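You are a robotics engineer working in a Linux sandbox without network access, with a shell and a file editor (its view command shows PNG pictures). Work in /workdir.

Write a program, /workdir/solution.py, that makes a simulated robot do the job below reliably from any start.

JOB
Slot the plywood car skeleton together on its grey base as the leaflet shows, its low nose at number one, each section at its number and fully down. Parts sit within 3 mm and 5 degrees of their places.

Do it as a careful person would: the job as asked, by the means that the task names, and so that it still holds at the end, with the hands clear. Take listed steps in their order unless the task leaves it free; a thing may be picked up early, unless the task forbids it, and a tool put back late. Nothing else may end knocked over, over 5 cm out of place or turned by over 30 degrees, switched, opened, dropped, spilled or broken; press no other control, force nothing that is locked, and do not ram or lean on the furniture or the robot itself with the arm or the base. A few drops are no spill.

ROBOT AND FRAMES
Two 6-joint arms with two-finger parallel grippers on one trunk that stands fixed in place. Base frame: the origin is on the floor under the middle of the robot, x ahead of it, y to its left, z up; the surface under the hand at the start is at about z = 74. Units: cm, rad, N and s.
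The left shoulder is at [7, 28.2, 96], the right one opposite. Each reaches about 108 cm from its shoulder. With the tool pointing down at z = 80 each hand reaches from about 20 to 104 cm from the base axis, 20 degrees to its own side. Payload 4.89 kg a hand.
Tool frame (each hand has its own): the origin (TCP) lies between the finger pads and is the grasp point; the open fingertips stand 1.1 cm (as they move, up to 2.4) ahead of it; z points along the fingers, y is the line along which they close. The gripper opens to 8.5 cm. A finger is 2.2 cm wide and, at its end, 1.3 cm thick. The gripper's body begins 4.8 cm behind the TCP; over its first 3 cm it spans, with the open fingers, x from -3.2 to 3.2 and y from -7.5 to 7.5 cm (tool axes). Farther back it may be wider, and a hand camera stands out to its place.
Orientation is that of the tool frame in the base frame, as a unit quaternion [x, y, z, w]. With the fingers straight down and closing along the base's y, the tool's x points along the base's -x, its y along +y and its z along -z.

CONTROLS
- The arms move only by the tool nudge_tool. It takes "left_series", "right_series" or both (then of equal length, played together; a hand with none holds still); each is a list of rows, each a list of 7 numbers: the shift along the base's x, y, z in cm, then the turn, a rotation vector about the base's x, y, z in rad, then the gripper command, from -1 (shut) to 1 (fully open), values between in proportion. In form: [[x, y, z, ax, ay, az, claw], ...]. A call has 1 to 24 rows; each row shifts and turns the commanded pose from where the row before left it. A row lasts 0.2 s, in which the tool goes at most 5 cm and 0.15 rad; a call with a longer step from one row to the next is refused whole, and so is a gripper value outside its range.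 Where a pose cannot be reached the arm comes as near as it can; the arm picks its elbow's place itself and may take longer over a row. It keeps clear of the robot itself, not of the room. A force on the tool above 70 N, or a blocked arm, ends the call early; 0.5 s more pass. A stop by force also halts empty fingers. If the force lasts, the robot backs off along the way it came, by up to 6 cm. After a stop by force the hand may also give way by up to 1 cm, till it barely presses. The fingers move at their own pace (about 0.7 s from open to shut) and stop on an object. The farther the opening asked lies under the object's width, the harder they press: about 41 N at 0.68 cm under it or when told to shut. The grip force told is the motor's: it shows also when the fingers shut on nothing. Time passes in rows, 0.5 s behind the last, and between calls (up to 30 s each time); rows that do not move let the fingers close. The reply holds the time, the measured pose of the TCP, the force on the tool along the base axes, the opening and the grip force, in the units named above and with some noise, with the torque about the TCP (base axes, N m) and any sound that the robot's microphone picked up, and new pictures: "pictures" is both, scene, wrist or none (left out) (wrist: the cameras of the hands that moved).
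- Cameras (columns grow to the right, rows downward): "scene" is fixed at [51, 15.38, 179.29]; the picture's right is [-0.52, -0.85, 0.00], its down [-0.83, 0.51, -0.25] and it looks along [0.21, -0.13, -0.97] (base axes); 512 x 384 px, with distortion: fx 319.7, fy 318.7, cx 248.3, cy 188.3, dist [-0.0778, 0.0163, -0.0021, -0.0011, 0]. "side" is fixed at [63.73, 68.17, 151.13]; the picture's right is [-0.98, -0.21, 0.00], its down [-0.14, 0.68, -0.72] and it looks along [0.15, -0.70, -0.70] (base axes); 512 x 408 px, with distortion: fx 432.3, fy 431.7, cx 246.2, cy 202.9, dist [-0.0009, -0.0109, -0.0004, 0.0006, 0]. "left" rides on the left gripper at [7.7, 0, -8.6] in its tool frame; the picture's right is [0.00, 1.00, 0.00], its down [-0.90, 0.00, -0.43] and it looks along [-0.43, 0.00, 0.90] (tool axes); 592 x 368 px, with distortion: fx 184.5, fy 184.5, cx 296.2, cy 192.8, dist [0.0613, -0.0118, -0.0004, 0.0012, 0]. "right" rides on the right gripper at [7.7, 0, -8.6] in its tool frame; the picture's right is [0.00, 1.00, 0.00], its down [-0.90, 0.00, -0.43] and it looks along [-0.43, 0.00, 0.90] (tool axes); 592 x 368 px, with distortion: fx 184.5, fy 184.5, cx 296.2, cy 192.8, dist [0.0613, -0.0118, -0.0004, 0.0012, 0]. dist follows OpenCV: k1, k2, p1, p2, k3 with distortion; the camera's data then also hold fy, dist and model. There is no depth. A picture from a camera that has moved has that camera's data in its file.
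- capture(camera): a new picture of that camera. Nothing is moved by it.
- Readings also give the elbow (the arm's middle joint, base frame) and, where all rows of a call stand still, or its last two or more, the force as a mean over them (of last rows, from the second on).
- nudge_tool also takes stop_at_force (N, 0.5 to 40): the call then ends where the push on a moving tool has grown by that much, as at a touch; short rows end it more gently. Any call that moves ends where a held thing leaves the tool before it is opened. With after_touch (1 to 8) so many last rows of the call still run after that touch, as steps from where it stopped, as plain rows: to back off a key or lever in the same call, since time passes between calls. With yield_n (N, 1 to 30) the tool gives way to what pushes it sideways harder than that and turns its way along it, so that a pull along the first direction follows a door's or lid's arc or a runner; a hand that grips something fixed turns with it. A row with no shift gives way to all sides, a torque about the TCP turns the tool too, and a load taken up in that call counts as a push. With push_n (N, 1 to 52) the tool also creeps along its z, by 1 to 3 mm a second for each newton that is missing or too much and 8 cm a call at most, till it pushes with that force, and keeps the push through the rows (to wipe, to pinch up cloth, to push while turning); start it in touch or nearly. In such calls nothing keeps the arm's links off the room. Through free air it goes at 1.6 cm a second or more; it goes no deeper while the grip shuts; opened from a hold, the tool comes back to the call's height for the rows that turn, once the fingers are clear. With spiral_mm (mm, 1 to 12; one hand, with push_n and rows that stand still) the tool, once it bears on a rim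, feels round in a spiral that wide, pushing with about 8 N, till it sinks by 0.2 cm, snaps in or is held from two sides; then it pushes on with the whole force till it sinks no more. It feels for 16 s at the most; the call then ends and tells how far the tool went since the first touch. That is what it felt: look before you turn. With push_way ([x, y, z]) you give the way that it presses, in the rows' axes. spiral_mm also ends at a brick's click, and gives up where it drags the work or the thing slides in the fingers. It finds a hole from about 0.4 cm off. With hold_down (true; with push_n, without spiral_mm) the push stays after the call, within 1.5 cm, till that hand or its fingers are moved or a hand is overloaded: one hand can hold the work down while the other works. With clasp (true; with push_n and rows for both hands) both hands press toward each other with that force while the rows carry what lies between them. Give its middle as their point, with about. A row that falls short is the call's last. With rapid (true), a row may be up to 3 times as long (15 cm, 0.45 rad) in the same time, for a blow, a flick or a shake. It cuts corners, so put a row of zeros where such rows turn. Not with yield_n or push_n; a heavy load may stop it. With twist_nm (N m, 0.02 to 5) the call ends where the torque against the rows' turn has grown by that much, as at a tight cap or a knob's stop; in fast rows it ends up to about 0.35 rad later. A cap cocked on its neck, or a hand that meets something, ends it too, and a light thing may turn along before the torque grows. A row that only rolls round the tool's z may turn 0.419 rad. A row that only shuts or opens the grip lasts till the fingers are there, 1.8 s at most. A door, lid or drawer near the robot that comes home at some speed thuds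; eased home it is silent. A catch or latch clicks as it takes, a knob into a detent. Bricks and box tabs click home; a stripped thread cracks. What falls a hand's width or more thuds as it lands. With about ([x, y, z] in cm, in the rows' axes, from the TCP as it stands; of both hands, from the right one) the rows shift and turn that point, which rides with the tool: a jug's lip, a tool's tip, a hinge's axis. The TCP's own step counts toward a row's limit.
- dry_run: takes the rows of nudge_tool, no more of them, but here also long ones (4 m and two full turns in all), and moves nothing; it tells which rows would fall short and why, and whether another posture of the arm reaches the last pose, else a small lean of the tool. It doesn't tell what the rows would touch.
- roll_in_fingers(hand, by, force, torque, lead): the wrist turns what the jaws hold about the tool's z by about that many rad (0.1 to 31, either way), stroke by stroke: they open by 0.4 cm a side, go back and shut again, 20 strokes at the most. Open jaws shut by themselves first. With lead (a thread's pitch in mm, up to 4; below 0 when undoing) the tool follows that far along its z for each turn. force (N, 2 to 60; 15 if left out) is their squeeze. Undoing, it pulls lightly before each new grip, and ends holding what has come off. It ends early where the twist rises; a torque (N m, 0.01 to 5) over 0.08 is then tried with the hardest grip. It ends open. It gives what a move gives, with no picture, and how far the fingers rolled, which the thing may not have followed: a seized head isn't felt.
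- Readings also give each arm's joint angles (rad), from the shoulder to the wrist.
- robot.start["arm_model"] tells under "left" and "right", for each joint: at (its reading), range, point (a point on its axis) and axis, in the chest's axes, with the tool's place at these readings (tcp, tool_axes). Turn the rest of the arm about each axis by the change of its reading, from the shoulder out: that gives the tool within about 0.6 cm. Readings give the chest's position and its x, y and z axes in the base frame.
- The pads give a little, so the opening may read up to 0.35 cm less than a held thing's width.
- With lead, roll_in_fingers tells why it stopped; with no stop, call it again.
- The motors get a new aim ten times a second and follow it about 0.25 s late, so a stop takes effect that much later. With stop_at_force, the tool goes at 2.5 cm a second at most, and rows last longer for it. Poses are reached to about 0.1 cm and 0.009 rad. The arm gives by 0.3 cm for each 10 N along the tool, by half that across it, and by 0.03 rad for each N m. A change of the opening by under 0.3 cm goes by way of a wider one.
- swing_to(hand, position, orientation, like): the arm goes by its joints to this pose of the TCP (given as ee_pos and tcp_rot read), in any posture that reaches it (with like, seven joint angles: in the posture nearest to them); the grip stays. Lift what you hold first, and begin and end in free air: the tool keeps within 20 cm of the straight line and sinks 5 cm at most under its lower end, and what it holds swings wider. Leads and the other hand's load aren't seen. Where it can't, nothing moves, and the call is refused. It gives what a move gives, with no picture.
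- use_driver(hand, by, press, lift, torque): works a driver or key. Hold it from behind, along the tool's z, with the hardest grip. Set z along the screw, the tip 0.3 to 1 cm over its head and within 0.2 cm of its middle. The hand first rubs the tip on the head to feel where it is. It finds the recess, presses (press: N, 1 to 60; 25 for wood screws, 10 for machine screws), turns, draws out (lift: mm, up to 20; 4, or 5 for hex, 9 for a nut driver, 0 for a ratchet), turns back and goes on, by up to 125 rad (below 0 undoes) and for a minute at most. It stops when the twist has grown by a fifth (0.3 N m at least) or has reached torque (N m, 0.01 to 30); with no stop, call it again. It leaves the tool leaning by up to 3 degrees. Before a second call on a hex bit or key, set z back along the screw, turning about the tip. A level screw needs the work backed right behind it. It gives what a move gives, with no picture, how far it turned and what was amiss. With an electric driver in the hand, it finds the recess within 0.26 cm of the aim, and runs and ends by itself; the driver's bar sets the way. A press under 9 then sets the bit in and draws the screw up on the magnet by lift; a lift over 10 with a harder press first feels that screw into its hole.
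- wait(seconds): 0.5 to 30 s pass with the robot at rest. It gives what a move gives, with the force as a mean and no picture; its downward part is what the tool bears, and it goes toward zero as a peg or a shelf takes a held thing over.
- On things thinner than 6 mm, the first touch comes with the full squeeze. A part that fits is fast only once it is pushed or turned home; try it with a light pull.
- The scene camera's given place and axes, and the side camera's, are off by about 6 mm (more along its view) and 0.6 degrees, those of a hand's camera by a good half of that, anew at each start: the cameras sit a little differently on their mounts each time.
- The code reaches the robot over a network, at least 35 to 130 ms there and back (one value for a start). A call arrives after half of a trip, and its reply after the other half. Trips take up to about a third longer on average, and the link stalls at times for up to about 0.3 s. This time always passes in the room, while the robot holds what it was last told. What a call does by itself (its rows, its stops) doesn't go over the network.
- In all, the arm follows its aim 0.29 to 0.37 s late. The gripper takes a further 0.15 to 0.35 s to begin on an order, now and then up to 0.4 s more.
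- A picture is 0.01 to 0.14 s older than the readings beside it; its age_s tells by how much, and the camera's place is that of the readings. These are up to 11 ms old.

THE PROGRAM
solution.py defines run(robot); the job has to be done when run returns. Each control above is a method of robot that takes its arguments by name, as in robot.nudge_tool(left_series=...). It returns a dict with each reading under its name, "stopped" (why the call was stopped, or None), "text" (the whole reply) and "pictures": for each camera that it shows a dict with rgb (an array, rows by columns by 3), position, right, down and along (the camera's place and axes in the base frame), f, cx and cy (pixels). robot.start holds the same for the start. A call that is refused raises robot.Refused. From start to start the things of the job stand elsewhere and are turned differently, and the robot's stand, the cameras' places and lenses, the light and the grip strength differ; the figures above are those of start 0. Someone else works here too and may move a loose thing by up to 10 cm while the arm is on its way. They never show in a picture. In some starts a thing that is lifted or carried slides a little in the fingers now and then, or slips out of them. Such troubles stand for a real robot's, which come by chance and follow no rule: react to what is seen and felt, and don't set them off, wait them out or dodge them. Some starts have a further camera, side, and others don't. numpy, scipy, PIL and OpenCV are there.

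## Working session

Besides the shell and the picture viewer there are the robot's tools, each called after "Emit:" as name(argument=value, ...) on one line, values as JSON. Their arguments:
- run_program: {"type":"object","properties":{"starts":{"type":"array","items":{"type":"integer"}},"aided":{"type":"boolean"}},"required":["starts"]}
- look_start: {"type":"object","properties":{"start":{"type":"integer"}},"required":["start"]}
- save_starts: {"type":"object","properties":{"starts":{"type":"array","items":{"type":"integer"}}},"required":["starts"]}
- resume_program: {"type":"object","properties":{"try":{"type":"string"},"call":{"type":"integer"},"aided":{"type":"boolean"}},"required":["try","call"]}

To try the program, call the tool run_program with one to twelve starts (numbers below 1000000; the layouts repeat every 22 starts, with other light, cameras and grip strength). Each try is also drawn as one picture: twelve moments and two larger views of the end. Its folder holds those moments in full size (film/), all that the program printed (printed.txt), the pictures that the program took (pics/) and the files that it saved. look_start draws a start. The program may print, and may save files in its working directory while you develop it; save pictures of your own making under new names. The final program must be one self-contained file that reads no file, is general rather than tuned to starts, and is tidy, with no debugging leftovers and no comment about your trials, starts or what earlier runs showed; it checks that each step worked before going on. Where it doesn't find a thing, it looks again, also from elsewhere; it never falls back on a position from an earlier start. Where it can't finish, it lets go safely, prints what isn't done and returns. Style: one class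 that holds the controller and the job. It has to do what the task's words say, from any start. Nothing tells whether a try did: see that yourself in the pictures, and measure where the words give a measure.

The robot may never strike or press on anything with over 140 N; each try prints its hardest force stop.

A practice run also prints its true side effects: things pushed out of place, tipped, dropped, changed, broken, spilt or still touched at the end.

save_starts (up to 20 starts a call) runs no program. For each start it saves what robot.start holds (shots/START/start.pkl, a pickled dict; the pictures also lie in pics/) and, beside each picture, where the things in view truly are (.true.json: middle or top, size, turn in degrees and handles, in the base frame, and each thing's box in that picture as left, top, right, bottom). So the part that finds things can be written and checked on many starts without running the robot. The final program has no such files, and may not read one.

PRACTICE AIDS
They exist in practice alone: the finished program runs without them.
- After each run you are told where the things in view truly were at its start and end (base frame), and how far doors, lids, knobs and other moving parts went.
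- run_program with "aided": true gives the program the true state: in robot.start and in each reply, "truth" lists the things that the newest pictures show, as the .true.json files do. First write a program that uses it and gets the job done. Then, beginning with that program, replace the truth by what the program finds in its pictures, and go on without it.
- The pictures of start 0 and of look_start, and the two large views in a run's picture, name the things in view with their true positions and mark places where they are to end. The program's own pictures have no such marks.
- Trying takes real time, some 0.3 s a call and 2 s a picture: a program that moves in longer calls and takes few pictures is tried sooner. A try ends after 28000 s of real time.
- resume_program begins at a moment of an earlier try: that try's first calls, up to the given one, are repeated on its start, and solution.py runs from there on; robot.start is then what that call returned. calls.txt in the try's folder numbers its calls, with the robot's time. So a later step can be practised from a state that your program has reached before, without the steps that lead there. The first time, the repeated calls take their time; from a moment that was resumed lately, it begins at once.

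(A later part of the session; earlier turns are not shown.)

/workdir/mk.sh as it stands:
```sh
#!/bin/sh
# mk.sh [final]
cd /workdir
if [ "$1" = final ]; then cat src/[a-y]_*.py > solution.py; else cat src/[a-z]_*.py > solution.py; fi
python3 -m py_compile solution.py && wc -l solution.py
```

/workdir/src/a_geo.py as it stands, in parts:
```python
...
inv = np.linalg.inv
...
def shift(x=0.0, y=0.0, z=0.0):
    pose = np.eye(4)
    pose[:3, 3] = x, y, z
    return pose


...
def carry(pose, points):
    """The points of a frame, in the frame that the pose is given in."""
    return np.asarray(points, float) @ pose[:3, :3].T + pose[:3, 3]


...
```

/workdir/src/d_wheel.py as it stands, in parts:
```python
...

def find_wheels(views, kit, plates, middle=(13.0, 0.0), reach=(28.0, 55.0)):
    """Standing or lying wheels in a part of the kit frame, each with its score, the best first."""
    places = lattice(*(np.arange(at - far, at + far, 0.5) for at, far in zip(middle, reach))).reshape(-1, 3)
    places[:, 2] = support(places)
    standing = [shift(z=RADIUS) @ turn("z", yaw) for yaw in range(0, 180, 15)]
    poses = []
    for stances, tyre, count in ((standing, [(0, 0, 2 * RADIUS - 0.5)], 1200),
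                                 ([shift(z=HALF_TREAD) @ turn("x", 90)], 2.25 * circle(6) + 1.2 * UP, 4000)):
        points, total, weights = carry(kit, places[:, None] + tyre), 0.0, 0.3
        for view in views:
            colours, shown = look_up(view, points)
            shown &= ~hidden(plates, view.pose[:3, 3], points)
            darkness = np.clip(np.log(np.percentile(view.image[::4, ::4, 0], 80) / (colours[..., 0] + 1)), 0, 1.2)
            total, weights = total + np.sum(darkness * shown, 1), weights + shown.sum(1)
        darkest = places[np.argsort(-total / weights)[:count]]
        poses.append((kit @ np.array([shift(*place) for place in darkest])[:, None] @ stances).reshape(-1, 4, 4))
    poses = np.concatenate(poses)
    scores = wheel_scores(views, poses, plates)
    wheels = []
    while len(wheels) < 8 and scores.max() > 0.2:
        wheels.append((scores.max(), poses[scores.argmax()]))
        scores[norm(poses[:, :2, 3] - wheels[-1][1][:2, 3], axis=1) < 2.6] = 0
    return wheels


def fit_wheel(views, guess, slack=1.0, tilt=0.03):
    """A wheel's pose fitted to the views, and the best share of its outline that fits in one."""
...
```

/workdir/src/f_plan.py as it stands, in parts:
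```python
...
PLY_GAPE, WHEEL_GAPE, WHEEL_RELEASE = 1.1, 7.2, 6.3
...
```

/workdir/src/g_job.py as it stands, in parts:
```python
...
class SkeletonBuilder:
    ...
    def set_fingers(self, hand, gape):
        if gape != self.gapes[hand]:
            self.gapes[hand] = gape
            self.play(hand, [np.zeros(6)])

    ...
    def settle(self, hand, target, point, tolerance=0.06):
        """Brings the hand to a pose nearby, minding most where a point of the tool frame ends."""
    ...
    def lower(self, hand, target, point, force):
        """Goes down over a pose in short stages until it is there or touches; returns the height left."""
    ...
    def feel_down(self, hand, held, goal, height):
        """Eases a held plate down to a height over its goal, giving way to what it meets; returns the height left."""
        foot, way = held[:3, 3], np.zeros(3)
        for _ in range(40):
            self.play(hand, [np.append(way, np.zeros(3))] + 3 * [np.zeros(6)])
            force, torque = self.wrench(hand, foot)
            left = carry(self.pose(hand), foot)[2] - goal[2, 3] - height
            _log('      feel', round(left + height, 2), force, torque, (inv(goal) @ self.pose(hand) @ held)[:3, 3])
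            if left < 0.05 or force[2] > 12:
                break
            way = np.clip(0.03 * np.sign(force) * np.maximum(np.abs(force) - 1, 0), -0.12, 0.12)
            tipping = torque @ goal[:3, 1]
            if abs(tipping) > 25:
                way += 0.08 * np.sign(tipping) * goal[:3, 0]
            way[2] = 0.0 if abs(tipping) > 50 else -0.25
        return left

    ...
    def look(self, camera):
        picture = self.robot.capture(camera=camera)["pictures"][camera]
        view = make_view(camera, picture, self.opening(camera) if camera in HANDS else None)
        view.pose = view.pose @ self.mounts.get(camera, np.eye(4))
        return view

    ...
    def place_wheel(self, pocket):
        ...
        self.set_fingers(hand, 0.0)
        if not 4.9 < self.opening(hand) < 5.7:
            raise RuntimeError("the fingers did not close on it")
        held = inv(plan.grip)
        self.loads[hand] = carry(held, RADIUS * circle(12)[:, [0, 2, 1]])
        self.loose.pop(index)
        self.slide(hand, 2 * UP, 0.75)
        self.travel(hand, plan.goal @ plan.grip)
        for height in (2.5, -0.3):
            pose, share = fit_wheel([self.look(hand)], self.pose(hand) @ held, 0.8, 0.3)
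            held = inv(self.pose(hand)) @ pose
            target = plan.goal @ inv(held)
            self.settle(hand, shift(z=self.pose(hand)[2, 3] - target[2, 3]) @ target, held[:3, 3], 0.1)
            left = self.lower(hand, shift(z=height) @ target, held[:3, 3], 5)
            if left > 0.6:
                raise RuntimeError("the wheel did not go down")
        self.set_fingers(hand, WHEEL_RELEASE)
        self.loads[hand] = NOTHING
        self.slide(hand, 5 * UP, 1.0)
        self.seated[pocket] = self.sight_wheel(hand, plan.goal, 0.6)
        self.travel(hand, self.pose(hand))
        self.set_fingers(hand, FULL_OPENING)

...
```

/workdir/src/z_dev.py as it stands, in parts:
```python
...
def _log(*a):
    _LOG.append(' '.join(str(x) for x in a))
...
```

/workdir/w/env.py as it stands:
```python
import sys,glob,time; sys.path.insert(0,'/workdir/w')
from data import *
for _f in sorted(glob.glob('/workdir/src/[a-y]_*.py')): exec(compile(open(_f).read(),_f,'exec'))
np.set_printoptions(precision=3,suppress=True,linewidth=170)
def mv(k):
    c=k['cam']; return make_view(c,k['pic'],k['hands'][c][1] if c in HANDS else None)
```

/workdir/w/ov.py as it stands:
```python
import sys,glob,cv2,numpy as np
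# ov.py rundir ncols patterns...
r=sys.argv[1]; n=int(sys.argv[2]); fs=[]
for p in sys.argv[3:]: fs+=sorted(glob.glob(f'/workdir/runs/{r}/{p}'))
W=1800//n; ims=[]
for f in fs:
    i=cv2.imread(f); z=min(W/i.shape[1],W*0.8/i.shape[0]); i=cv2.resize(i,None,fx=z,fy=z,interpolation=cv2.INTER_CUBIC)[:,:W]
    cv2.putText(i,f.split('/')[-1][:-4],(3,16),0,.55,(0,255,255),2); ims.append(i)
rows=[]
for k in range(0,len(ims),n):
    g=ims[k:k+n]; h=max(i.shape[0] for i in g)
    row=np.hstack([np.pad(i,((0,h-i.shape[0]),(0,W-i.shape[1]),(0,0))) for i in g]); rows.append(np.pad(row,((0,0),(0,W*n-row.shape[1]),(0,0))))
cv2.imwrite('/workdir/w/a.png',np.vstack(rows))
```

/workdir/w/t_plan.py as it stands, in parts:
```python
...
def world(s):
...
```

```bash
cd /workdir && grep -E "feel|facing" runs/009_start0/log.txt | cut -c1-200; sed -n '/== place_wheel/,$p' runs/009_start0/log.txt | cut -c1-220 | head -48;  grep -E "feel|facing" runs/009_start3/log.txt | cut -c1-200; tail -42 runs/009_start3/log.txt | head -30 | cut -c1-220; python3 w/ov.py 009_start0 4 'ov_*wheel*' '../009_start3/ov_*wheel*'
```

```text
   fit_facing the far side profile share 0.87 moved [ 0.07  0.   -0.  ] [-0.    0.11  0.  ] at [ 4.03  0.07 13.85] x[0.0, 1.0, -0.007] y[-1.0, 0.0, 0.002] (0.5s)
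   fit_facing the far side profile share 0.67 moved [-0.03  0.    0.04] [ 0.   -0.02 -0.  ] at [ 3.96 -0.06  3.11] x[0.002, 1.0, -0.007] y[-1.0, 0.002, 0.001] (0.4s)
      feel 3.11 [-0.1  0.  -0.3] [ 2.24 -0.13  3.25] [ 0.04 -0.03  3.11]
      feel 2.88 [-0.7  0.  -1.6] [ 0.94 -7.91 -1.22] [-0.04  0.01  2.88]
      feel 2.65 [ 0.6  0.6 -0.5] [-5.07  7.81  0.49] [-0.06  0.05  2.65]
      feel 2.35 [-1.1 -0.4 -0.5] [ 1.27 -7.45  2.77] [-0.06  0.06  2.35]
      feel 2.11 [-0.4 -0.1 -0.7] [ 0.36 -1.5   0.01] [-0.07  0.08  2.11]
      feel 1.78 [-0.9 -0.7 -0.5] [ 5.67 -7.18 -1.75] [0.01 0.04 1.78]
      feel 1.57 [-0.1 -0.3 -0.2] [ 1.89  4.88 -0.76] [0.01 0.04 1.57]
      feel 1.35 [ 0.  -0.2 -0.4] [ 0.25  4.02 -2.01] [0.01 0.07 1.35]
      feel 1.14 [ 0.   0.1 -0.3] [-3.9   4.01  0.  ] [0.01 0.08 1.14]
      feel 0.89 [-0.1  0.3 -0.7] [-5.18  0.88 -0.74] [0.02 0.06 0.89]
      feel 0.7 [-1.1  0.1 -0.6] [ 3.34 -1.45  2.8 ] [-0.05  0.04  0.7 ]
      feel 0.36 [-0.9  0.4 -0.4] [-3.55 -4.19  4.3 ] [-0.03  0.05  0.36]
      feel 0.11 [-2.  -1.7  0. ] [ 23.29 -14.7    4.88] [0.04 0.06 0.11]
      feel 0.03 [-2.8  2.6  3.7] [ -3.24 -13.95   4.14] [-0.03  0.02  0.03]
   fit_facing the near side profile share 0.83 moved [ 0.05  0.   -0.02] [ 0.    0.16 -0.  ] at [-1.86 -0.08 13.75] x[0.0, 1.0, -0.01] y[-1.0, 0.0, 0.0] (0.4s)
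   fit_facing the near side profile share 0.70 moved [-0.04  0.    0.04] [-0.    0.16  0.  ] at [-2.05 -0.05  3.1 ] x[-0.001, 1.0, 0.001] y[-1.0, -0.001, 0.002] (0.3s)
      feel 3.09 [-0.4  0.4 -0.4] [ 2.28 -4.29  1.43] [-0.02  0.03  3.09]
      feel 2.85 [ 0.3 -0.3 -0.6] [ 6.09  3.23 -1.07] [-0.01  0.01  2.85]
      feel 2.62 [ 0.1 -0.5 -0.5] [ 2.59  4.08 -0.36] [ 0.08 -0.01  2.62]
      feel 2.39 [0.1 0.  0.2] [-9.28  2.07 -4.36] [ 0.03 -0.    2.39]
      feel 2.12 [-1.1  0.  -1.6] [-1.7  -6.8  10.92] [0.04 0.03 2.12]
      feel 1.91 [-1.7  0.4 -0.3] [ 1.64 -1.23  9.08] [-0.02  0.04  1.91]
      feel 1.66 [-1.   1.2 -1.1] [-14.81  -7.74   0.57] [-0.03  0.02  1.66]
      feel 1.34 [-0.7 -0.1 -1.3] [-4.59 -0.53 -2.49] [-0.    0.03  1.34]
      feel 1.09 [-0.1  0.1 -1. ] [-0.66  4.91 -4.64] [-0.    0.04  1.09]
      feel 0.8 [-0.8  0.1 -1. ] [-0.67 -6.61 -1.12] [-0.05  0.04  0.8 ]
      feel 0.6 [-1.3 -1.7 -0.4] [15.74 -3.92  1.73] [-0.01  0.07  0.6 ]
      feel 0.38 [-0.9 -0.1  0.2] [ 7.79 -6.64  3.24] [0.   0.02 0.38]
      feel 0.15 [ 0.3 -0.7 -0.2] [11.78  4.21 -1.06] [-0.01  0.03  0.15]
      feel 0.02 [-0.3 -1.7  2.7] [40.95  0.87 -9.86] [0.01 0.05 0.02]
== place_wheel (7.4, 10.5)
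#132 t277 R n22 d[-32.02 -14.35   9.49] r1.611 g8.5  -> [-24.07 -52.46  31.82] F[0.3, -0.9, -0.8] T[-0.03, 0.02, -0.02] o8.53
#133 t283 L n24 d[ 14.79 -64.21 -14.62] r0.605 g8.5  -> [ -9.26 -12.73  17.44] F[0.6, -0.3, -0.8] T[0.02, 0.0, -0.03] o8.51
#134 t284 L n5 d[  2.57 -11.17  -2.54] r0.105 g8.5  -> [ -6.74 -23.85  14.91] F[-0.6, 0.1, 0.7] T[0.0, 0.05, 0.01] o8.51
#135 capture left
   fit_wheel  share 0.96 moved [ 0.02 -0.07 -0.07] [0.56 0.   0.1 ] at [ -6.46 -23.88   1.46] x[0.649, 0.761, -0.0] y[-0.761, 0.649, 0.009] (0.0s)
#136 t286 L n1 d[0. 0. 0.] r0.000 g7.2  -> [ -6.73 -23.85  14.91] F[0.2, 0.0, 0.3] T[0.01, 0.0, -0.02] o7.22
#137 t287 L n2 d[ 0.28 -0.04  0.44] r0.010 g7.2  -> [ -6.42 -23.96  15.31] F[0.6, 0.0, 0.6] T[0.0, 0.02, 0.01] o7.22
#138 t289 L n6 d[-0.03  0.07 -2.5 ] r0.000 g7.2 {'stop_at_force': 5} -> [ -6.4  -23.88  12.72] F[0.0, -0.2, 0.2] T[0.02, -0.01, 0.01] o7.22
#139 t291 L n6 d[-0.05 -0.01 -2.5 ] r0.000 g7.2 {'stop_at_force': 5} -> [ -6.51 -23.9   10.24] F[0.3, 0.6, -0.3] T[0.0, 0.03, 0.01] o7.22
#140 t293 L n6 d[ 0.06  0.01 -2.5 ] r0.000 g7.2 {'stop_at_force': 5} -> [ -6.41 -23.87   7.62] F[1.0, 0.6, 0.1] T[-0.01, 0.03, 0.0] o7.22
#141 t294 L n1 d[-0.04 -0.02 -0.06] r0.000 g7.2 {'stop_at_force': 5} -> [ -6.49 -23.83   7.63] F[0.7, -0.1, -0.2] T[0.01, 0.02, 0.03] o7.22
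#142 capture left
   fit_wheel  share 0.94 moved [0.02 0.02 0.08] [-0.11  0.   -0.01] at [ -6.46 -23.85   1.54] x[0.649, 0.761, -0.0] y[-0.761, 0.649, 0.007] (0.0s)
#143 t296 L n6 d[ 0.04 -0.03 -2.5 ] r0.000 g7.2 {'stop_at_force': 5} -> [ -6.38 -23.91   5.11] F[0.7, -0.6, -0.5] T[-0.03, -0.03, 0.01] o7.22
#144 t298 L n6 d[-0.07  0.05 -2.47] r0.000 g7.2 {'stop_at_force': 5} -> [ -6.33 -23.78   2.66] F[-0.6, 0.4, 0.9] T[-0.01, -0.02, -0.02] o7.22
#145 t300 L n1 d[0. 0. 0.] r0.000 g0.0  -> [ -6.33 -23.78   2.69] F[0.7, 0.8, -0.4] T[0.0, -0.03, 0.0] o5.41
#146 t301 L n3 d[0. 0. 2.] r0.000 g0.0  -> [ -6.32 -23.79   4.74] F[-0.2, 0.2, -0.3] T[0.0, 0.02, 0.02] o5.41
#147 t306 L n21 d[13.67 34.31 12.86] r0.706 g0.0  -> [ 7.09 10.36 17.53] F[0.9, 0.2, -0.2] T[0.0, 0.0, -0.02] o5.34
#148 capture left
   fit_wheel  share 0.97 moved [0.05 0.07 0.11] [-0.48 -0.    0.16] at [ 7.02 10.41 16.54] x[0.003, 1.0, 0.004] y[-1.0, 0.003, -0.006] (0.0s)
#149 t308 L n2 d[0.39 0.09 0.  ] r0.008 g0.0  -> [ 7.57 10.48 17.54] F[0.4, -0.7, -0.1] T[0.01, 0.01, -0.02] o5.34
#150 t310 L n6 d[-0.1  -0.02 -2.5 ] r0.000 g0.0 {'stop_at_force': 5} -> [ 7.49 10.45 15.02] F[-0.6, 0.3, -0.4] T[0.01, 0.02, 0.03] o5.34
#151 t312 L n6 d[-0.02  0.01 -2.5 ] r0.000 g0.0 {'stop_at_force': 5} -> [ 7.55 10.48 12.43] F[0.4, -0.3, 0.3] T[0.01, 0.0, -0.01] o5.34
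#152 t313 L n6 d[-0.08 -0.02 -2.5 ] r0.000 g0.0 {'stop_at_force': 5} -> [ 7.45 10.53  9.96] F[-0.1, -0.4, 0.6] T[-0.02, -0.01, 0.02] o5.34
#153 t315 L n6 d[ 0.02 -0.07 -2.5 ] r0.000 g0.0 {'stop_at_force': 5} -> [ 7.52 10.44  7.37] F[1.3, -0.4, -0.5] T[0.02, 0.0, 0.01] o5.34
#154 t317 L n3 d[-0.05  0.02 -1.18] r0.000 g0.0 {'stop_at_force': 5} -> [ 7.44 10.39  6.24] F[-0.7, 0.0, -0.2] T[0.02, 0.02, 0.01] o5.34
#155 capture left
   fit_wheel  share 0.89 moved [-0.02 -0.03 -0.01] [-0.07  0.    0.12] at [ 7.4  10.41  5.23] x[0.001, 1.0, -0.006] y[-1.0, 0.001, -0.004] (0.0s)
#156 t319 L n6 d[ 0.    0.09 -2.5 ] r0.000 g0.0 {'stop_at_force': 5} -> [ 7.43 10.62  3.8 ] F[0.3, -0.1, -0.3] T[0.0, 0.0, -0.01] o5.34
#157 t320 L n1 d[ 0.01 -0.14 -0.39] r0.000 g0.0 {'stop_at_force': 5} -> [ 7.45 10.52  3.74] F[0.2, -0.2, 1.5] T[0.03, 0.0, 0.01] o5.34 stopped in row 1 (left hand): the force on the tool changed by as much as was asked; 
#158 t321 L n1 d[0. 0. 0.] r0.000 g6.3  -> [ 7.44 10.52  3.73] F[0.4, 0.2, 0.5] T[-0.01, -0.01, 0.02] o6.34
#159 t323 L n6 d[0. 0. 5.] r0.000 g6.3  -> [ 7.33 10.5   8.61] F[-0.1, 0.0, 0.7] T[0.0, 0.01, 0.0] o6.34
#160 capture left
   fit_wheel  share 0.64 moved [ 0.05 -0.07 -0.04] [ 0.46  0.   -0.05] at [ 7.47 10.55  2.66] x[0.001, 1.0, -0.0] y[-1.0, 0.001, 0.008] (0.0s)
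#161 t325 L n6 d[0.   0.   7.02] r0.000 g6.3  -> [ 7.45 10.54 15.62] F[1.0, 1.1, -0.1] T[0.02, 0.03, 0.01] o6.34
#162 t327 L n1 d[0. 0. 0.] r0.000 g8.5  -> [ 7.45 10.54 15.62] F[0.3, 0.3, -0.7] T[-0.01, 0.01, -0.02] o8.54
== place_wheel (7.4, -10.5)
#163 t342 L n21 d[-31.46  40.95  16.39] r0.009 g8.5  -> [-24.02  51.59  31.92] F[0.2, 0.8, 0.0] T[-0.03, -0.03, -0.02] o8.54
#164 t348 R n24 d[  8.81  11.49 -15.96] r1.958 g8.5  -> [-15.34 -41.03  15.98] F[-1.0, 0.1, 0.7] T[0.0, -0.02, -0.03] o8.53
#165 t349 R n2 d[ 0.38  0.5  -0.69] r0.086 g8.5  -> [-14.98 -40.5   15.33] F[-0.2, -0.4, -0.2] T[-0.01, -0.02, -0.03] o8.53
#166 capture right
   fit_wheel  share 0.23 moved [-0.91 -0.04  0.03] [  0.03  -0.   -11.74] at [-13.86 -40.5    1.  ] x[-0.789, 0.614, 0.0] y[-0.614, -0.789, -0.0] (0.0s)
!! place_wheel RuntimeError('the wheel was not where it had been')
Traceback (most recent call last):
  File "solution.py", line 1162, in run
    try: b.build()
         ~~~~~~~^^
#160 t351 R n2 d[-0.25 -0.18  0.44] r0.026 g7.2  -> [  6.27 -23.12  15.61] F[0.3, -0.1, 0.2] T[-0.01, -0.03, 0.0] o7.21
#161 t353 R n6 d[-0.02  0.03 -2.5 ] r0.000 g7.2 {'stop_at_force': 5} -> [  6.12 -23.17  13.1 ] F[-0.5, -1.4, 0.0] T[0.04, -0.02, 0.03] o7.21
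#162 t355 R n6 d[ 0.13  0.08 -2.5 ] r0.000 g7.2 {'stop_at_force': 5} -> [  6.38 -22.95  10.54] F[0.2, -0.4, 0.8] T[0.01, -0.01, -0.02] o7.21
#163 t357 R n6 d[-0.13 -0.14 -2.5 ] r0.000 g7.2 {'stop_at_force': 5} -> [  5.99 -23.1    8.03] F[0.2, -0.3, 0.0] T[0.02, 0.03, 0.0] o7.21
#164 t358 R n2 d[ 0.26  0.01 -0.51] r0.000 g7.2 {'stop_at_force': 5} -> [  6.4  -23.12   7.53] F[-0.2, 0.0, -0.4] T[0.03, 0.0, -0.02] o7.21
#165 capture right
   fit_wheel  share 1.00 moved [ 0.04 -0.01 -0.01] [ 0.3   0.   -0.05] at [  6.09 -22.73   1.48] x[0.873, 0.488, -0.0] y[-0.488, 0.873, 0.016] (0.0s)
#166 t359 R n1 d[-0.11  0.04 -0.02] r0.000 g7.2  -> [  6.24 -23.15   7.5 ] F[1.2, 0.7, 0.2] T[-0.01, 0.03, 0.01] o7.21
#167 t361 R n6 d[ 0.05  0.07 -2.5 ] r0.000 g7.2 {'stop_at_force': 5} -> [  6.36 -23.08   4.99] F[1.0, 0.6, 0.1] T[-0.01, -0.01, 0.0] o7.21
#168 t363 R n6 d[-0.07 -0.   -2.48] r0.000 g7.2 {'stop_at_force': 5} -> [  6.47 -22.87   2.57] F[0.0, -0.4, 0.7] T[0.01, 0.0, 0.0] o7.21
#169 t366 R n1 d[0. 0. 0.] r0.000 g0.0  -> [  6.47 -22.87   2.58] F[-0.2, 0.3, 1.8] T[0.01, 0.02, 0.02] o5.41
#170 t367 R n3 d[0. 0. 2.] r0.000 g0.0  -> [  6.31 -22.97   4.46] F[-0.2, 0.5, -0.4] T[-0.02, -0.01, 0.0] o5.41
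#171 t373 R n23 d[ 1.48 12.46 13.08] r1.064 g0.0  -> [  7.7  -10.53  17.65] F[-1.3, -0.4, -0.4] T[0.02, 0.01, 0.01] o5.41
#172 capture right
   fit_wheel  share 1.00 moved [ 0.  -0.1 -0. ] [-0.4   0.   -0.79] at [  7.42 -10.53  16.61] x[0.013, 1.0, 0.002] y[-1.0, 0.013, -0.006] (0.0s)
#173 t374 R n2 d[-0.01  0.04  0.  ] r0.015 g0.0  -> [  7.78 -10.55  17.67] F[0.5, 0.1, -0.7] T[-0.01, -0.01, 0.01] o5.41
#174 t375 R n1 d[-0.1   0.06 -0.02] r0.000 g0.0  -> [  7.68 -10.5   17.64] F[-0.2, 0.0, 0.3] T[-0.02, -0.01, 0.03] o5.41
#175 t377 R n6 d[ 0.    0.01 -2.5 ] r0.000 g0.0 {'stop_at_force': 5} -> [  7.69 -10.62  15.03] F[-0.2, -0.4, -0.8] T[-0.03, 0.03, 0.0] o5.41
#176 t379 R n6 d[-0.01  0.13 -2.5 ] r0.000 g0.0 {'stop_at_force': 5} -> [  7.76 -10.36  12.51] F[0.1, 0.0, 0.0] T[0.02, -0.02, 0.01] o5.41
#177 t381 R n6 d[-0.08 -0.13 -2.5 ] r0.000 g0.0 {'stop_at_force': 5} -> [  7.75 -10.54   9.96] F[-0.4, -0.1, -0.7] T[0.01, 0.01, -0.04] o5.41
#178 t383 R n6 d[-0.07  0.05 -2.5 ] r0.000 g0.0 {'stop_at_force': 5} -> [  7.65 -10.5    7.53] F[-0.9, 1.0, -1.1] T[0.01, -0.01, 0.02] o5.41
#179 t385 R n3 d[ 0.03  0.01 -1.29] r0.000 g0.0 {'stop_at_force': 5} -> [  7.59 -10.34   6.25] F[-0.8, 0.0, 0.2] T[0.01, -0.01, 0.03] o5.41
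#180 capture right
   fit_wheel  share 0.96 moved [-0.01  0.   -0.08] [0.34 0.   0.02] at [  7.31 -10.36   5.14] x[0.0, 1.0, -0.002] y[-1.0, 0.0, 0.001] (0.0s)
#181 t386 R n1 d[ 0.09 -0.14 -0.  ] r0.000 g0.0  -> [  7.69 -10.5    6.12] F[-0.1, 0.2, -0.6] T[-0.01, -0.01, -0.01] o5.41
#182 t388 R n6 d[-0.01  0.02 -2.5 ] r0.000 g0.0 {'stop_at_force': 5} -> [  7.69 -10.6    4.53] F[-1.7, -0.4, -0.1] T[-0.01, 0.05, 0.0] o5.41 stopped in row 6 (right hand): the force on the tool changed by as much as was 
!! place_wheel RuntimeError('the wheel did not go down')
Traceback (most recent call last):
  File "solution.py", line 1162, in run
    try: b.build()
```

View /workdir/w/a.png

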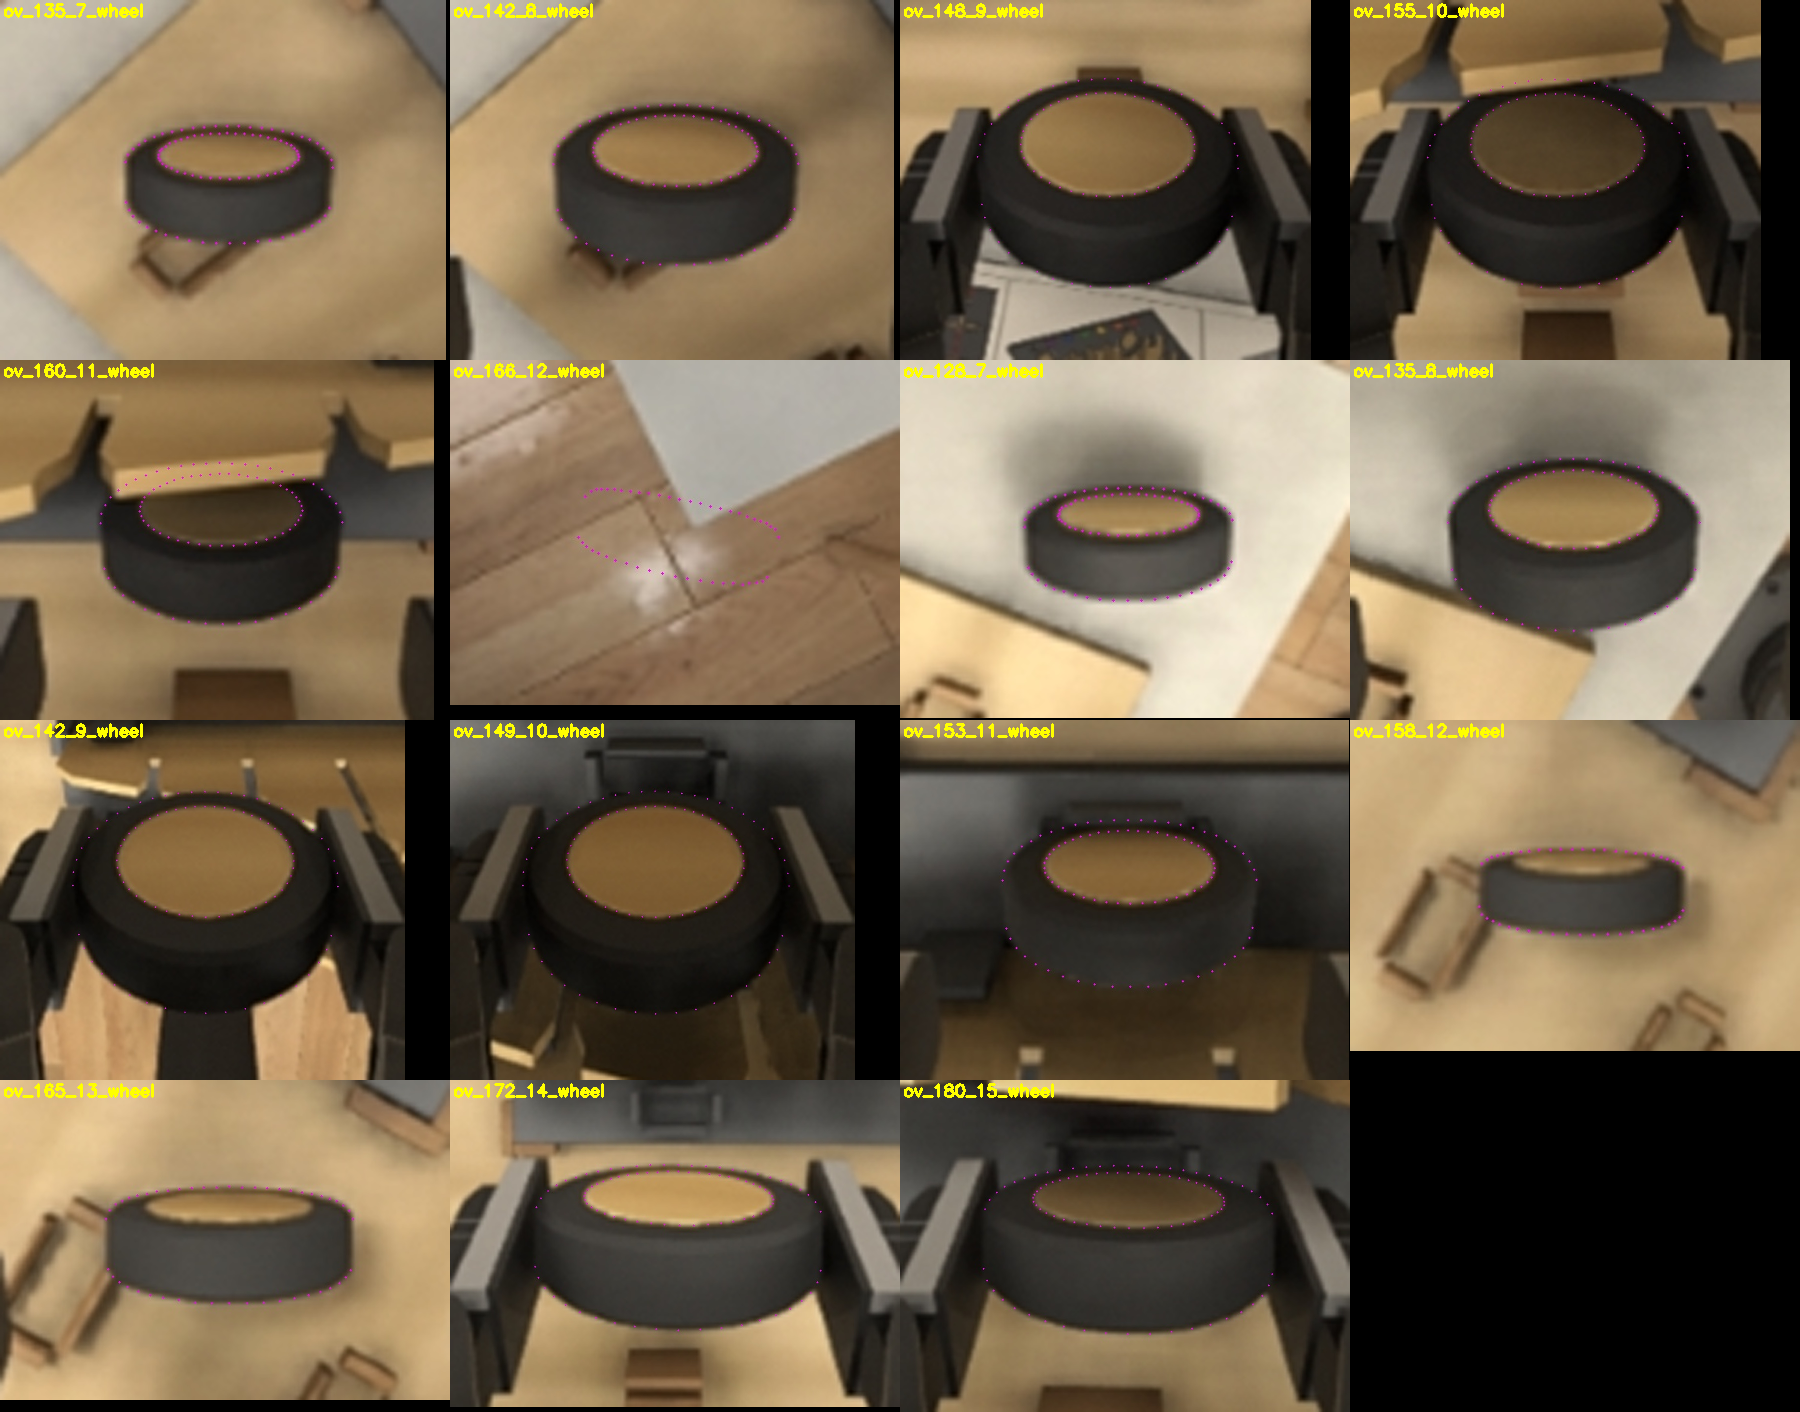

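```bash
cd /workdir && grep -E "n4 d" runs/009_start3/log.txt | head -3 | cut -c1-400; grep -h -i "mean" runs/00[3-6]_start0/printed.txt | head -3 | cut -c1-600; tail -1 runs/009_start3/log.txt
python3 - <<'EOF'
p='src/g_job.py'; s=open(p).read()
s=s.replace('''            _log('      feel',''','''            if not _: _log(self.readings['text'], list(self.readings))
            _log('      feel',''')
a=s.index('        for height in (2.5, -0.3):'); b=s.index('        self.set_fingers(hand, WHEEL_RELEASE)')
s=s[:a]+'''        for height in (1.2, None):
            pose, share = fit_wheel([self.look(hand)], self.pose(hand) @ held, 0.8, 0.3)
            held = inv(self.pose(hand)) @ pose
            target = plan.goal @ inv(held)
            self.settle(hand, shift(z=self.pose(hand)[2, 3] - target[2, 3]) @ target, held[:3, 3], 0.1)
            left = self.lower(hand, shift(z=height) @ target, held[:3, 3], 5) if height else self.feel_down(hand, held, plan.goal, 0.0)
            if left > 0.3:
                raise RuntimeError("the wheel did not go down")
'''+s[b:]
open(p,'w').write(s)
p='src/d_wheel.py'; s=open(p).read()
s=s.replace('middle=(13.0, 0.0), reach=(28.0, 55.0)','middle=(14.0, 7.0), reach=(26.5, 46.0)')
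open(p,'w').write(s)
EOF
./mk.sh; cd w; python3 - <<'EOF'
from t_plan import *
import os
for s in sorted(map(int,os.listdir('../shots'))):
    K,arms,W=world(s); print(s,K[:2,3],[(carry(inv(K),w[:3,3]).round(1).tolist()) for w in W])
EOF
```

```text
#62 t151 R n4 d[0. 0. 0.] r0.000 g0.0  -> [ 3.94 -2.12 15.11] F[0.1, -0.4, -0.6] T[-0.01, -0.01, -0.03] o0.4
#63 t153 R n4 d[ 0.    0.   -0.25] r0.000 g0.0  -> [ 3.95 -2.11 14.77] F[0.1, 0.6, -0.7] T[-0.02, -0.03, -0.02] o0.4
#64 t154 R n4 d[ 0.    0.   -0.25] r0.000 g0.0  -> [ 3.95 -2.11 14.44] F[-0.1, -0.2, -1.5] T[-0.02, -0.01, 0.0] o0.4
kit [71.95 -9.54 76.  ] -0.0009101019009963984
1169 solution.py
0 [72.   0.5] [[-6.5, -23.9, 1.5], [3.5, -36.3, -1.3], [21.9, -26.5, 1.5], [19.1, -35.7, 0.7]]
1 [77.  -4.5] [[17.7, -36.7, 0.7], [2.6, -36.2, 0.7], [23.1, -28.8, 1.5], [3.2, -22.5, 1.5]]
2 [72.   0.5] [[-3.9, -36.1, 0.7], [22.1, -24.7, 1.5], [14.4, -35.7, 0.7], [-10.1, -36.4, 0.7]]
3 [72.  -9.5] [[-7.6, -35.3, 0.7], [22.3, -23.5, 1.5], [28.5, -1.8, 0.7], [6.0, -22.7, 1.5]]
4 [72.  10.5] [[16.7, -27.7, 1.5], [23.5, -29.1, 1.5], [1.7, -35.3, 0.7], [0.9, -22.9, 1.5]]
5 [72.   0.5] [[-7.9, -35.6, 0.7], [22.7, -27.8, 1.5], [11.8, -36.4, 0.7], [16.0, -29.5, 1.5]]
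6 [72.   5.5] [[-7.6, -23.5, 1.5], [3.1, -35.6, -1.3], [22.4, -27.4, 1.5], [16.0, -24.7, 1.5]]
7 [72.  -4.5] [[7.1, -35.8, 0.7], [30.2, -24.9, 0.7], [-4.1, -34.8, 0.7], [-1.6, -26.2, 1.5]]
8 [72.  -4.5] [[-12.0, -28.1, 0.7], [7.3, -29.2, 1.5], [30.3, -20.3, -1.3], [18.1, 5.7, 1.5]]
9 [72.   0.5] [[-9.4, -23.9, 1.5], [6.2, -23.5, 1.5], [8.9, -36.9, 0.7], [25.5, -17.9, 0.7]]
10 [72.   0.5] [[11.9, -16.4, 1.5], [-0.3, -23.2, 1.5], [29.8, -19.8, 0.7], [19.8, -21.0, 1.5]]
11 [72.  -9.5] [[22.1, -24.1, 1.5], [-5.3, -21.5, 1.5], [7.2, -26.0, 1.5], [24.1, -8.2, 1.5]]
12 [72.   0.5] [[20.3, -36.1, 0.7], [10.3, -15.3, 1.5], [21.9, -29.6, 1.5], [-0.9, -35.8, 0.7]]
13 [72.   0.5] [[-2.8, -21.6, 1.5], [21.2, -35.1, 0.7], [12.0, -35.8, 0.7], [8.1, -29.0, 1.5]]
14 [72.  -9.5] [[-1.8, -33.8, 0.7], [30.6, -12.7, 0.7], [-12.2, -3.8, 0.7], [31.0, -22.6, 0.7]]
15 [72.  -9.5] [[9.6, -28.8, 1.5], [-8.5, -36.4, 0.7], [26.4, -35.9, 0.7], [0.2, -35.4, 0.7]]
16 [72.   0.5] [[-4.5, -30.0, 1.5], [15.6, -35.7, 0.7], [4.1, -22.7, 1.5], [-2.6, -23.0, 1.5]]
17 [72.  -4.5] [[26.2, -25.0, 0.7], [0.4, -36.2, 0.7], [23.3, -34.5, 0.7], [17.0, -36.2, 0.7]]
18 [72.   5.5] [[11.8, -14.0, 1.5], [-5.8, -34.8, 0.7], [12.0, -20.6, 1.5], [25.5, 4.1, 0.7]]
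19 [72.   0.5] [[-7.8, -35.3, 0.7], [0.7, -29.4, 1.5], [29.1, -28.5, 0.7], [10.6, -34.8, 0.7]]
```

Emit:
run_program(starts=[0,3])

```text
start 0: the program ran to its end; ended at 341 s after 165 calls; force stops 0; side effects: bk wheel0 is still touched; picture: runs/010_start0/film.png
truly, at the start (base frame, cm): wooden wheel disc middle [65.5, -23.4, 77.5], turned -131.0 degrees; wooden wheel disc middle [75.5, -35.8, 74.7], turned 178.0 degrees; wooden wheel disc middle [93.9, -26.0, 77.5], turned 57.0 degrees; wooden wheel disc middle [91.1, -35.2, 76.7], turned 86.0 degrees; plywood side profile middle [87.1, 0.5, 80.7], turned -90.0 degrees; plywood side profile middle [92.6, 0.5, 80.7], turned -90.0 degrees; plywood section middle [69.7, 29.5, 77.6], turned -90.0 degrees; plywood section middle [79.1, 29.5, 78.1], turned -90.0 degrees; plywood section middle [93.2, 29.5, 79.4], turned -90.0 degrees; plywood section middle [83.8, 29.5, 80.1], turned -90.0 degrees; plywood section middle [88.5, 29.5, 79.9], turned -90.0 degrees; plywood section middle [74.4, 29.5, 79.5], turned -90.0 degrees; plywood section middle [65.0, 29.5, 78.7], turned -90.0 degrees; grey skeleton base middle [72.0, 0.5, 76.7], turned -90.0 degrees; skeleton project board middle [79.1, 4.0, 75.7], turned -90.0 degrees
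truly, at the end (base frame, cm): wooden wheel disc middle [78.9, 10.9, 79.5], turned -93.0 degrees; wooden wheel disc middle [75.5, -35.8, 74.7], turned 178.0 degrees; wooden wheel disc middle [93.9, -26.0, 77.5], turned 57.0 degrees; wooden wheel disc middle [91.1, -35.2, 76.7], turned 86.0 degrees; plywood side profile middle [76.0, 0.4, 81.9], turned -90.0 degrees; plywood side profile middle [70.0, 0.4, 81.9], turned -90.0 degrees; plywood section middle [69.7, 29.5, 77.6], turned -90.0 degrees; plywood section middle [79.1, 29.5, 78.1], turned -90.0 degrees; plywood section middle [93.2, 29.5, 79.4], turned -90.0 degrees; plywood section middle [83.8, 29.5, 80.1], turned -90.0 degrees; plywood section middle [88.5, 29.5, 79.9], turned -90.0 degrees; plywood section middle [74.4, 29.5, 79.5], turned -90.0 degrees; plywood section middle [65.0, 29.5, 78.7], turned -90.0 degrees; skeleton project board middle [79.1, 4.0, 75.7], turned -90.0 degrees; grey skeleton base middle [72.1, 0.4, 76.7], turned -90.0 degrees; car skeleton leaflet middle [112.7, 9.3, 87.3], turned -103.0 degrees
Traceback (most recent call last):
  File "solution.py", line 1163, in run
    try: b.build()
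         ~~~~~~~^^
  File "solution.py", line 1084, in build
    self.place_wheel(pocket)
    ~~~~~~~~~~~~~~~~^^^^^^^^
  File "solution.py", line 1155, in g
    try: return f(self, *a, **k)
                ~^^^^^^^^^^^^^^^
  File "solution.py", line 1070, in place_wheel
    raise RuntimeError("the wheel did not go down")
RuntimeError: the wheel did not go down

calls | 165 | time | 340.6 | !! place_wheel RuntimeError('the wheel did not go down')

start 3: the program ran to its end; ended at 206 s after 91 calls; force stops 0; side effects: none; picture: runs/010_start3/film.png
truly, at the start (base frame, cm): wooden wheel disc middle [64.4, -44.8, 76.7], turned 24.0 degrees; wooden wheel disc middle [94.3, -33.0, 77.5], turned -99.0 degrees; wooden wheel disc middle [100.5, -11.3, 76.7], turned -120.0 degrees; wooden wheel disc middle [78.0, -32.2, 77.5], turned -151.0 degrees; plywood side profile middle [87.1, -9.5, 80.7], turned -90.0 degrees; plywood side profile middle [92.6, -9.5, 80.7], turned -90.0 degrees; plywood section middle [69.7, 19.5, 77.6], turned -90.0 degrees; plywood section middle [79.1, 19.5, 78.1], turned -90.0 degrees; plywood section middle [93.2, 19.5, 79.4], turned -90.0 degrees; plywood section middle [83.8, 19.5, 80.1], turned -90.0 degrees; plywood section middle [88.5, 19.5, 79.9], turned -90.0 degrees; plywood section middle [74.4, 19.5, 79.5], turned -90.0 degrees; plywood section middle [65.0, 19.5, 78.7], turned -90.0 degrees; grey skeleton base middle [72.0, -9.5, 76.7], turned -90.0 degrees; skeleton project board middle [79.1, -6.0, 75.7], turned -90.0 degrees
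truly, at the end (base frame, cm): wooden wheel disc middle [64.4, -44.8, 76.7], turned 24.0 degrees; wooden wheel disc middle [94.3, -33.0, 77.5], turned -99.0 degrees; wooden wheel disc middle [100.5, -11.3, 76.7], turned -120.0 degrees; wooden wheel disc middle [78.1, -32.2, 77.5], turned -151.0 degrees; plywood side profile middle [75.8, -9.5, 81.9], turned -90.0 degrees; plywood side profile middle [80.3, -9.4, 79.0], turned -90.0 degrees; plywood section middle [69.7, 19.5, 77.6], turned -90.0 degrees; plywood section middle [79.1, 19.5, 78.1], turned -90.0 degrees; plywood section middle [93.2, 19.5, 79.4], turned -90.0 degrees; plywood section middle [83.8, 19.5, 80.1], turned -90.0 degrees; plywood section middle [88.5, 19.5, 79.9], turned -90.0 degrees; plywood section middle [74.4, 19.5, 79.5], turned -90.0 degrees; plywood section middle [65.0, 19.5, 78.7], turned -90.0 degrees; grey skeleton base middle [72.0, -9.5, 76.7], turned -90.0 degrees; skeleton project board middle [79.1, -6.0, 75.7], turned -90.0 degrees
        ~^^^^^^^^^^^^^^^
  File "solution.py", line 1009, in place_plate
    self.travel(hand, goal @ inv(held))
    ~~~~~~~~~~~^^^^^^^^^^^^^^^^^^^^^^^^
  File "solution.py", line 849, in travel
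    self.follow(hand, way)
    ~~~~~~~~~~~^^^^^^^^^^^
  File "solution.py", line 822, in follow
    return self.play(hand, steps + [np.zeros(6)], **guard)
           ~~~~~~~~~^^^^^^^^^^^^^^^^^^^^^^^^^^^^^^^^^^^^^^
  File "solution.py", line 816, in play
    raise RuntimeError(stopped)
RuntimeError: stopped in row 16 (right hand): the held thing left the tool; the commanded pose is now the measured one

calls | 91 | time | 205.4 | !! place_plate RuntimeError('stopped in row 16 (right hand): the held thing left the tool; the commanded pose is now the measured one')
```

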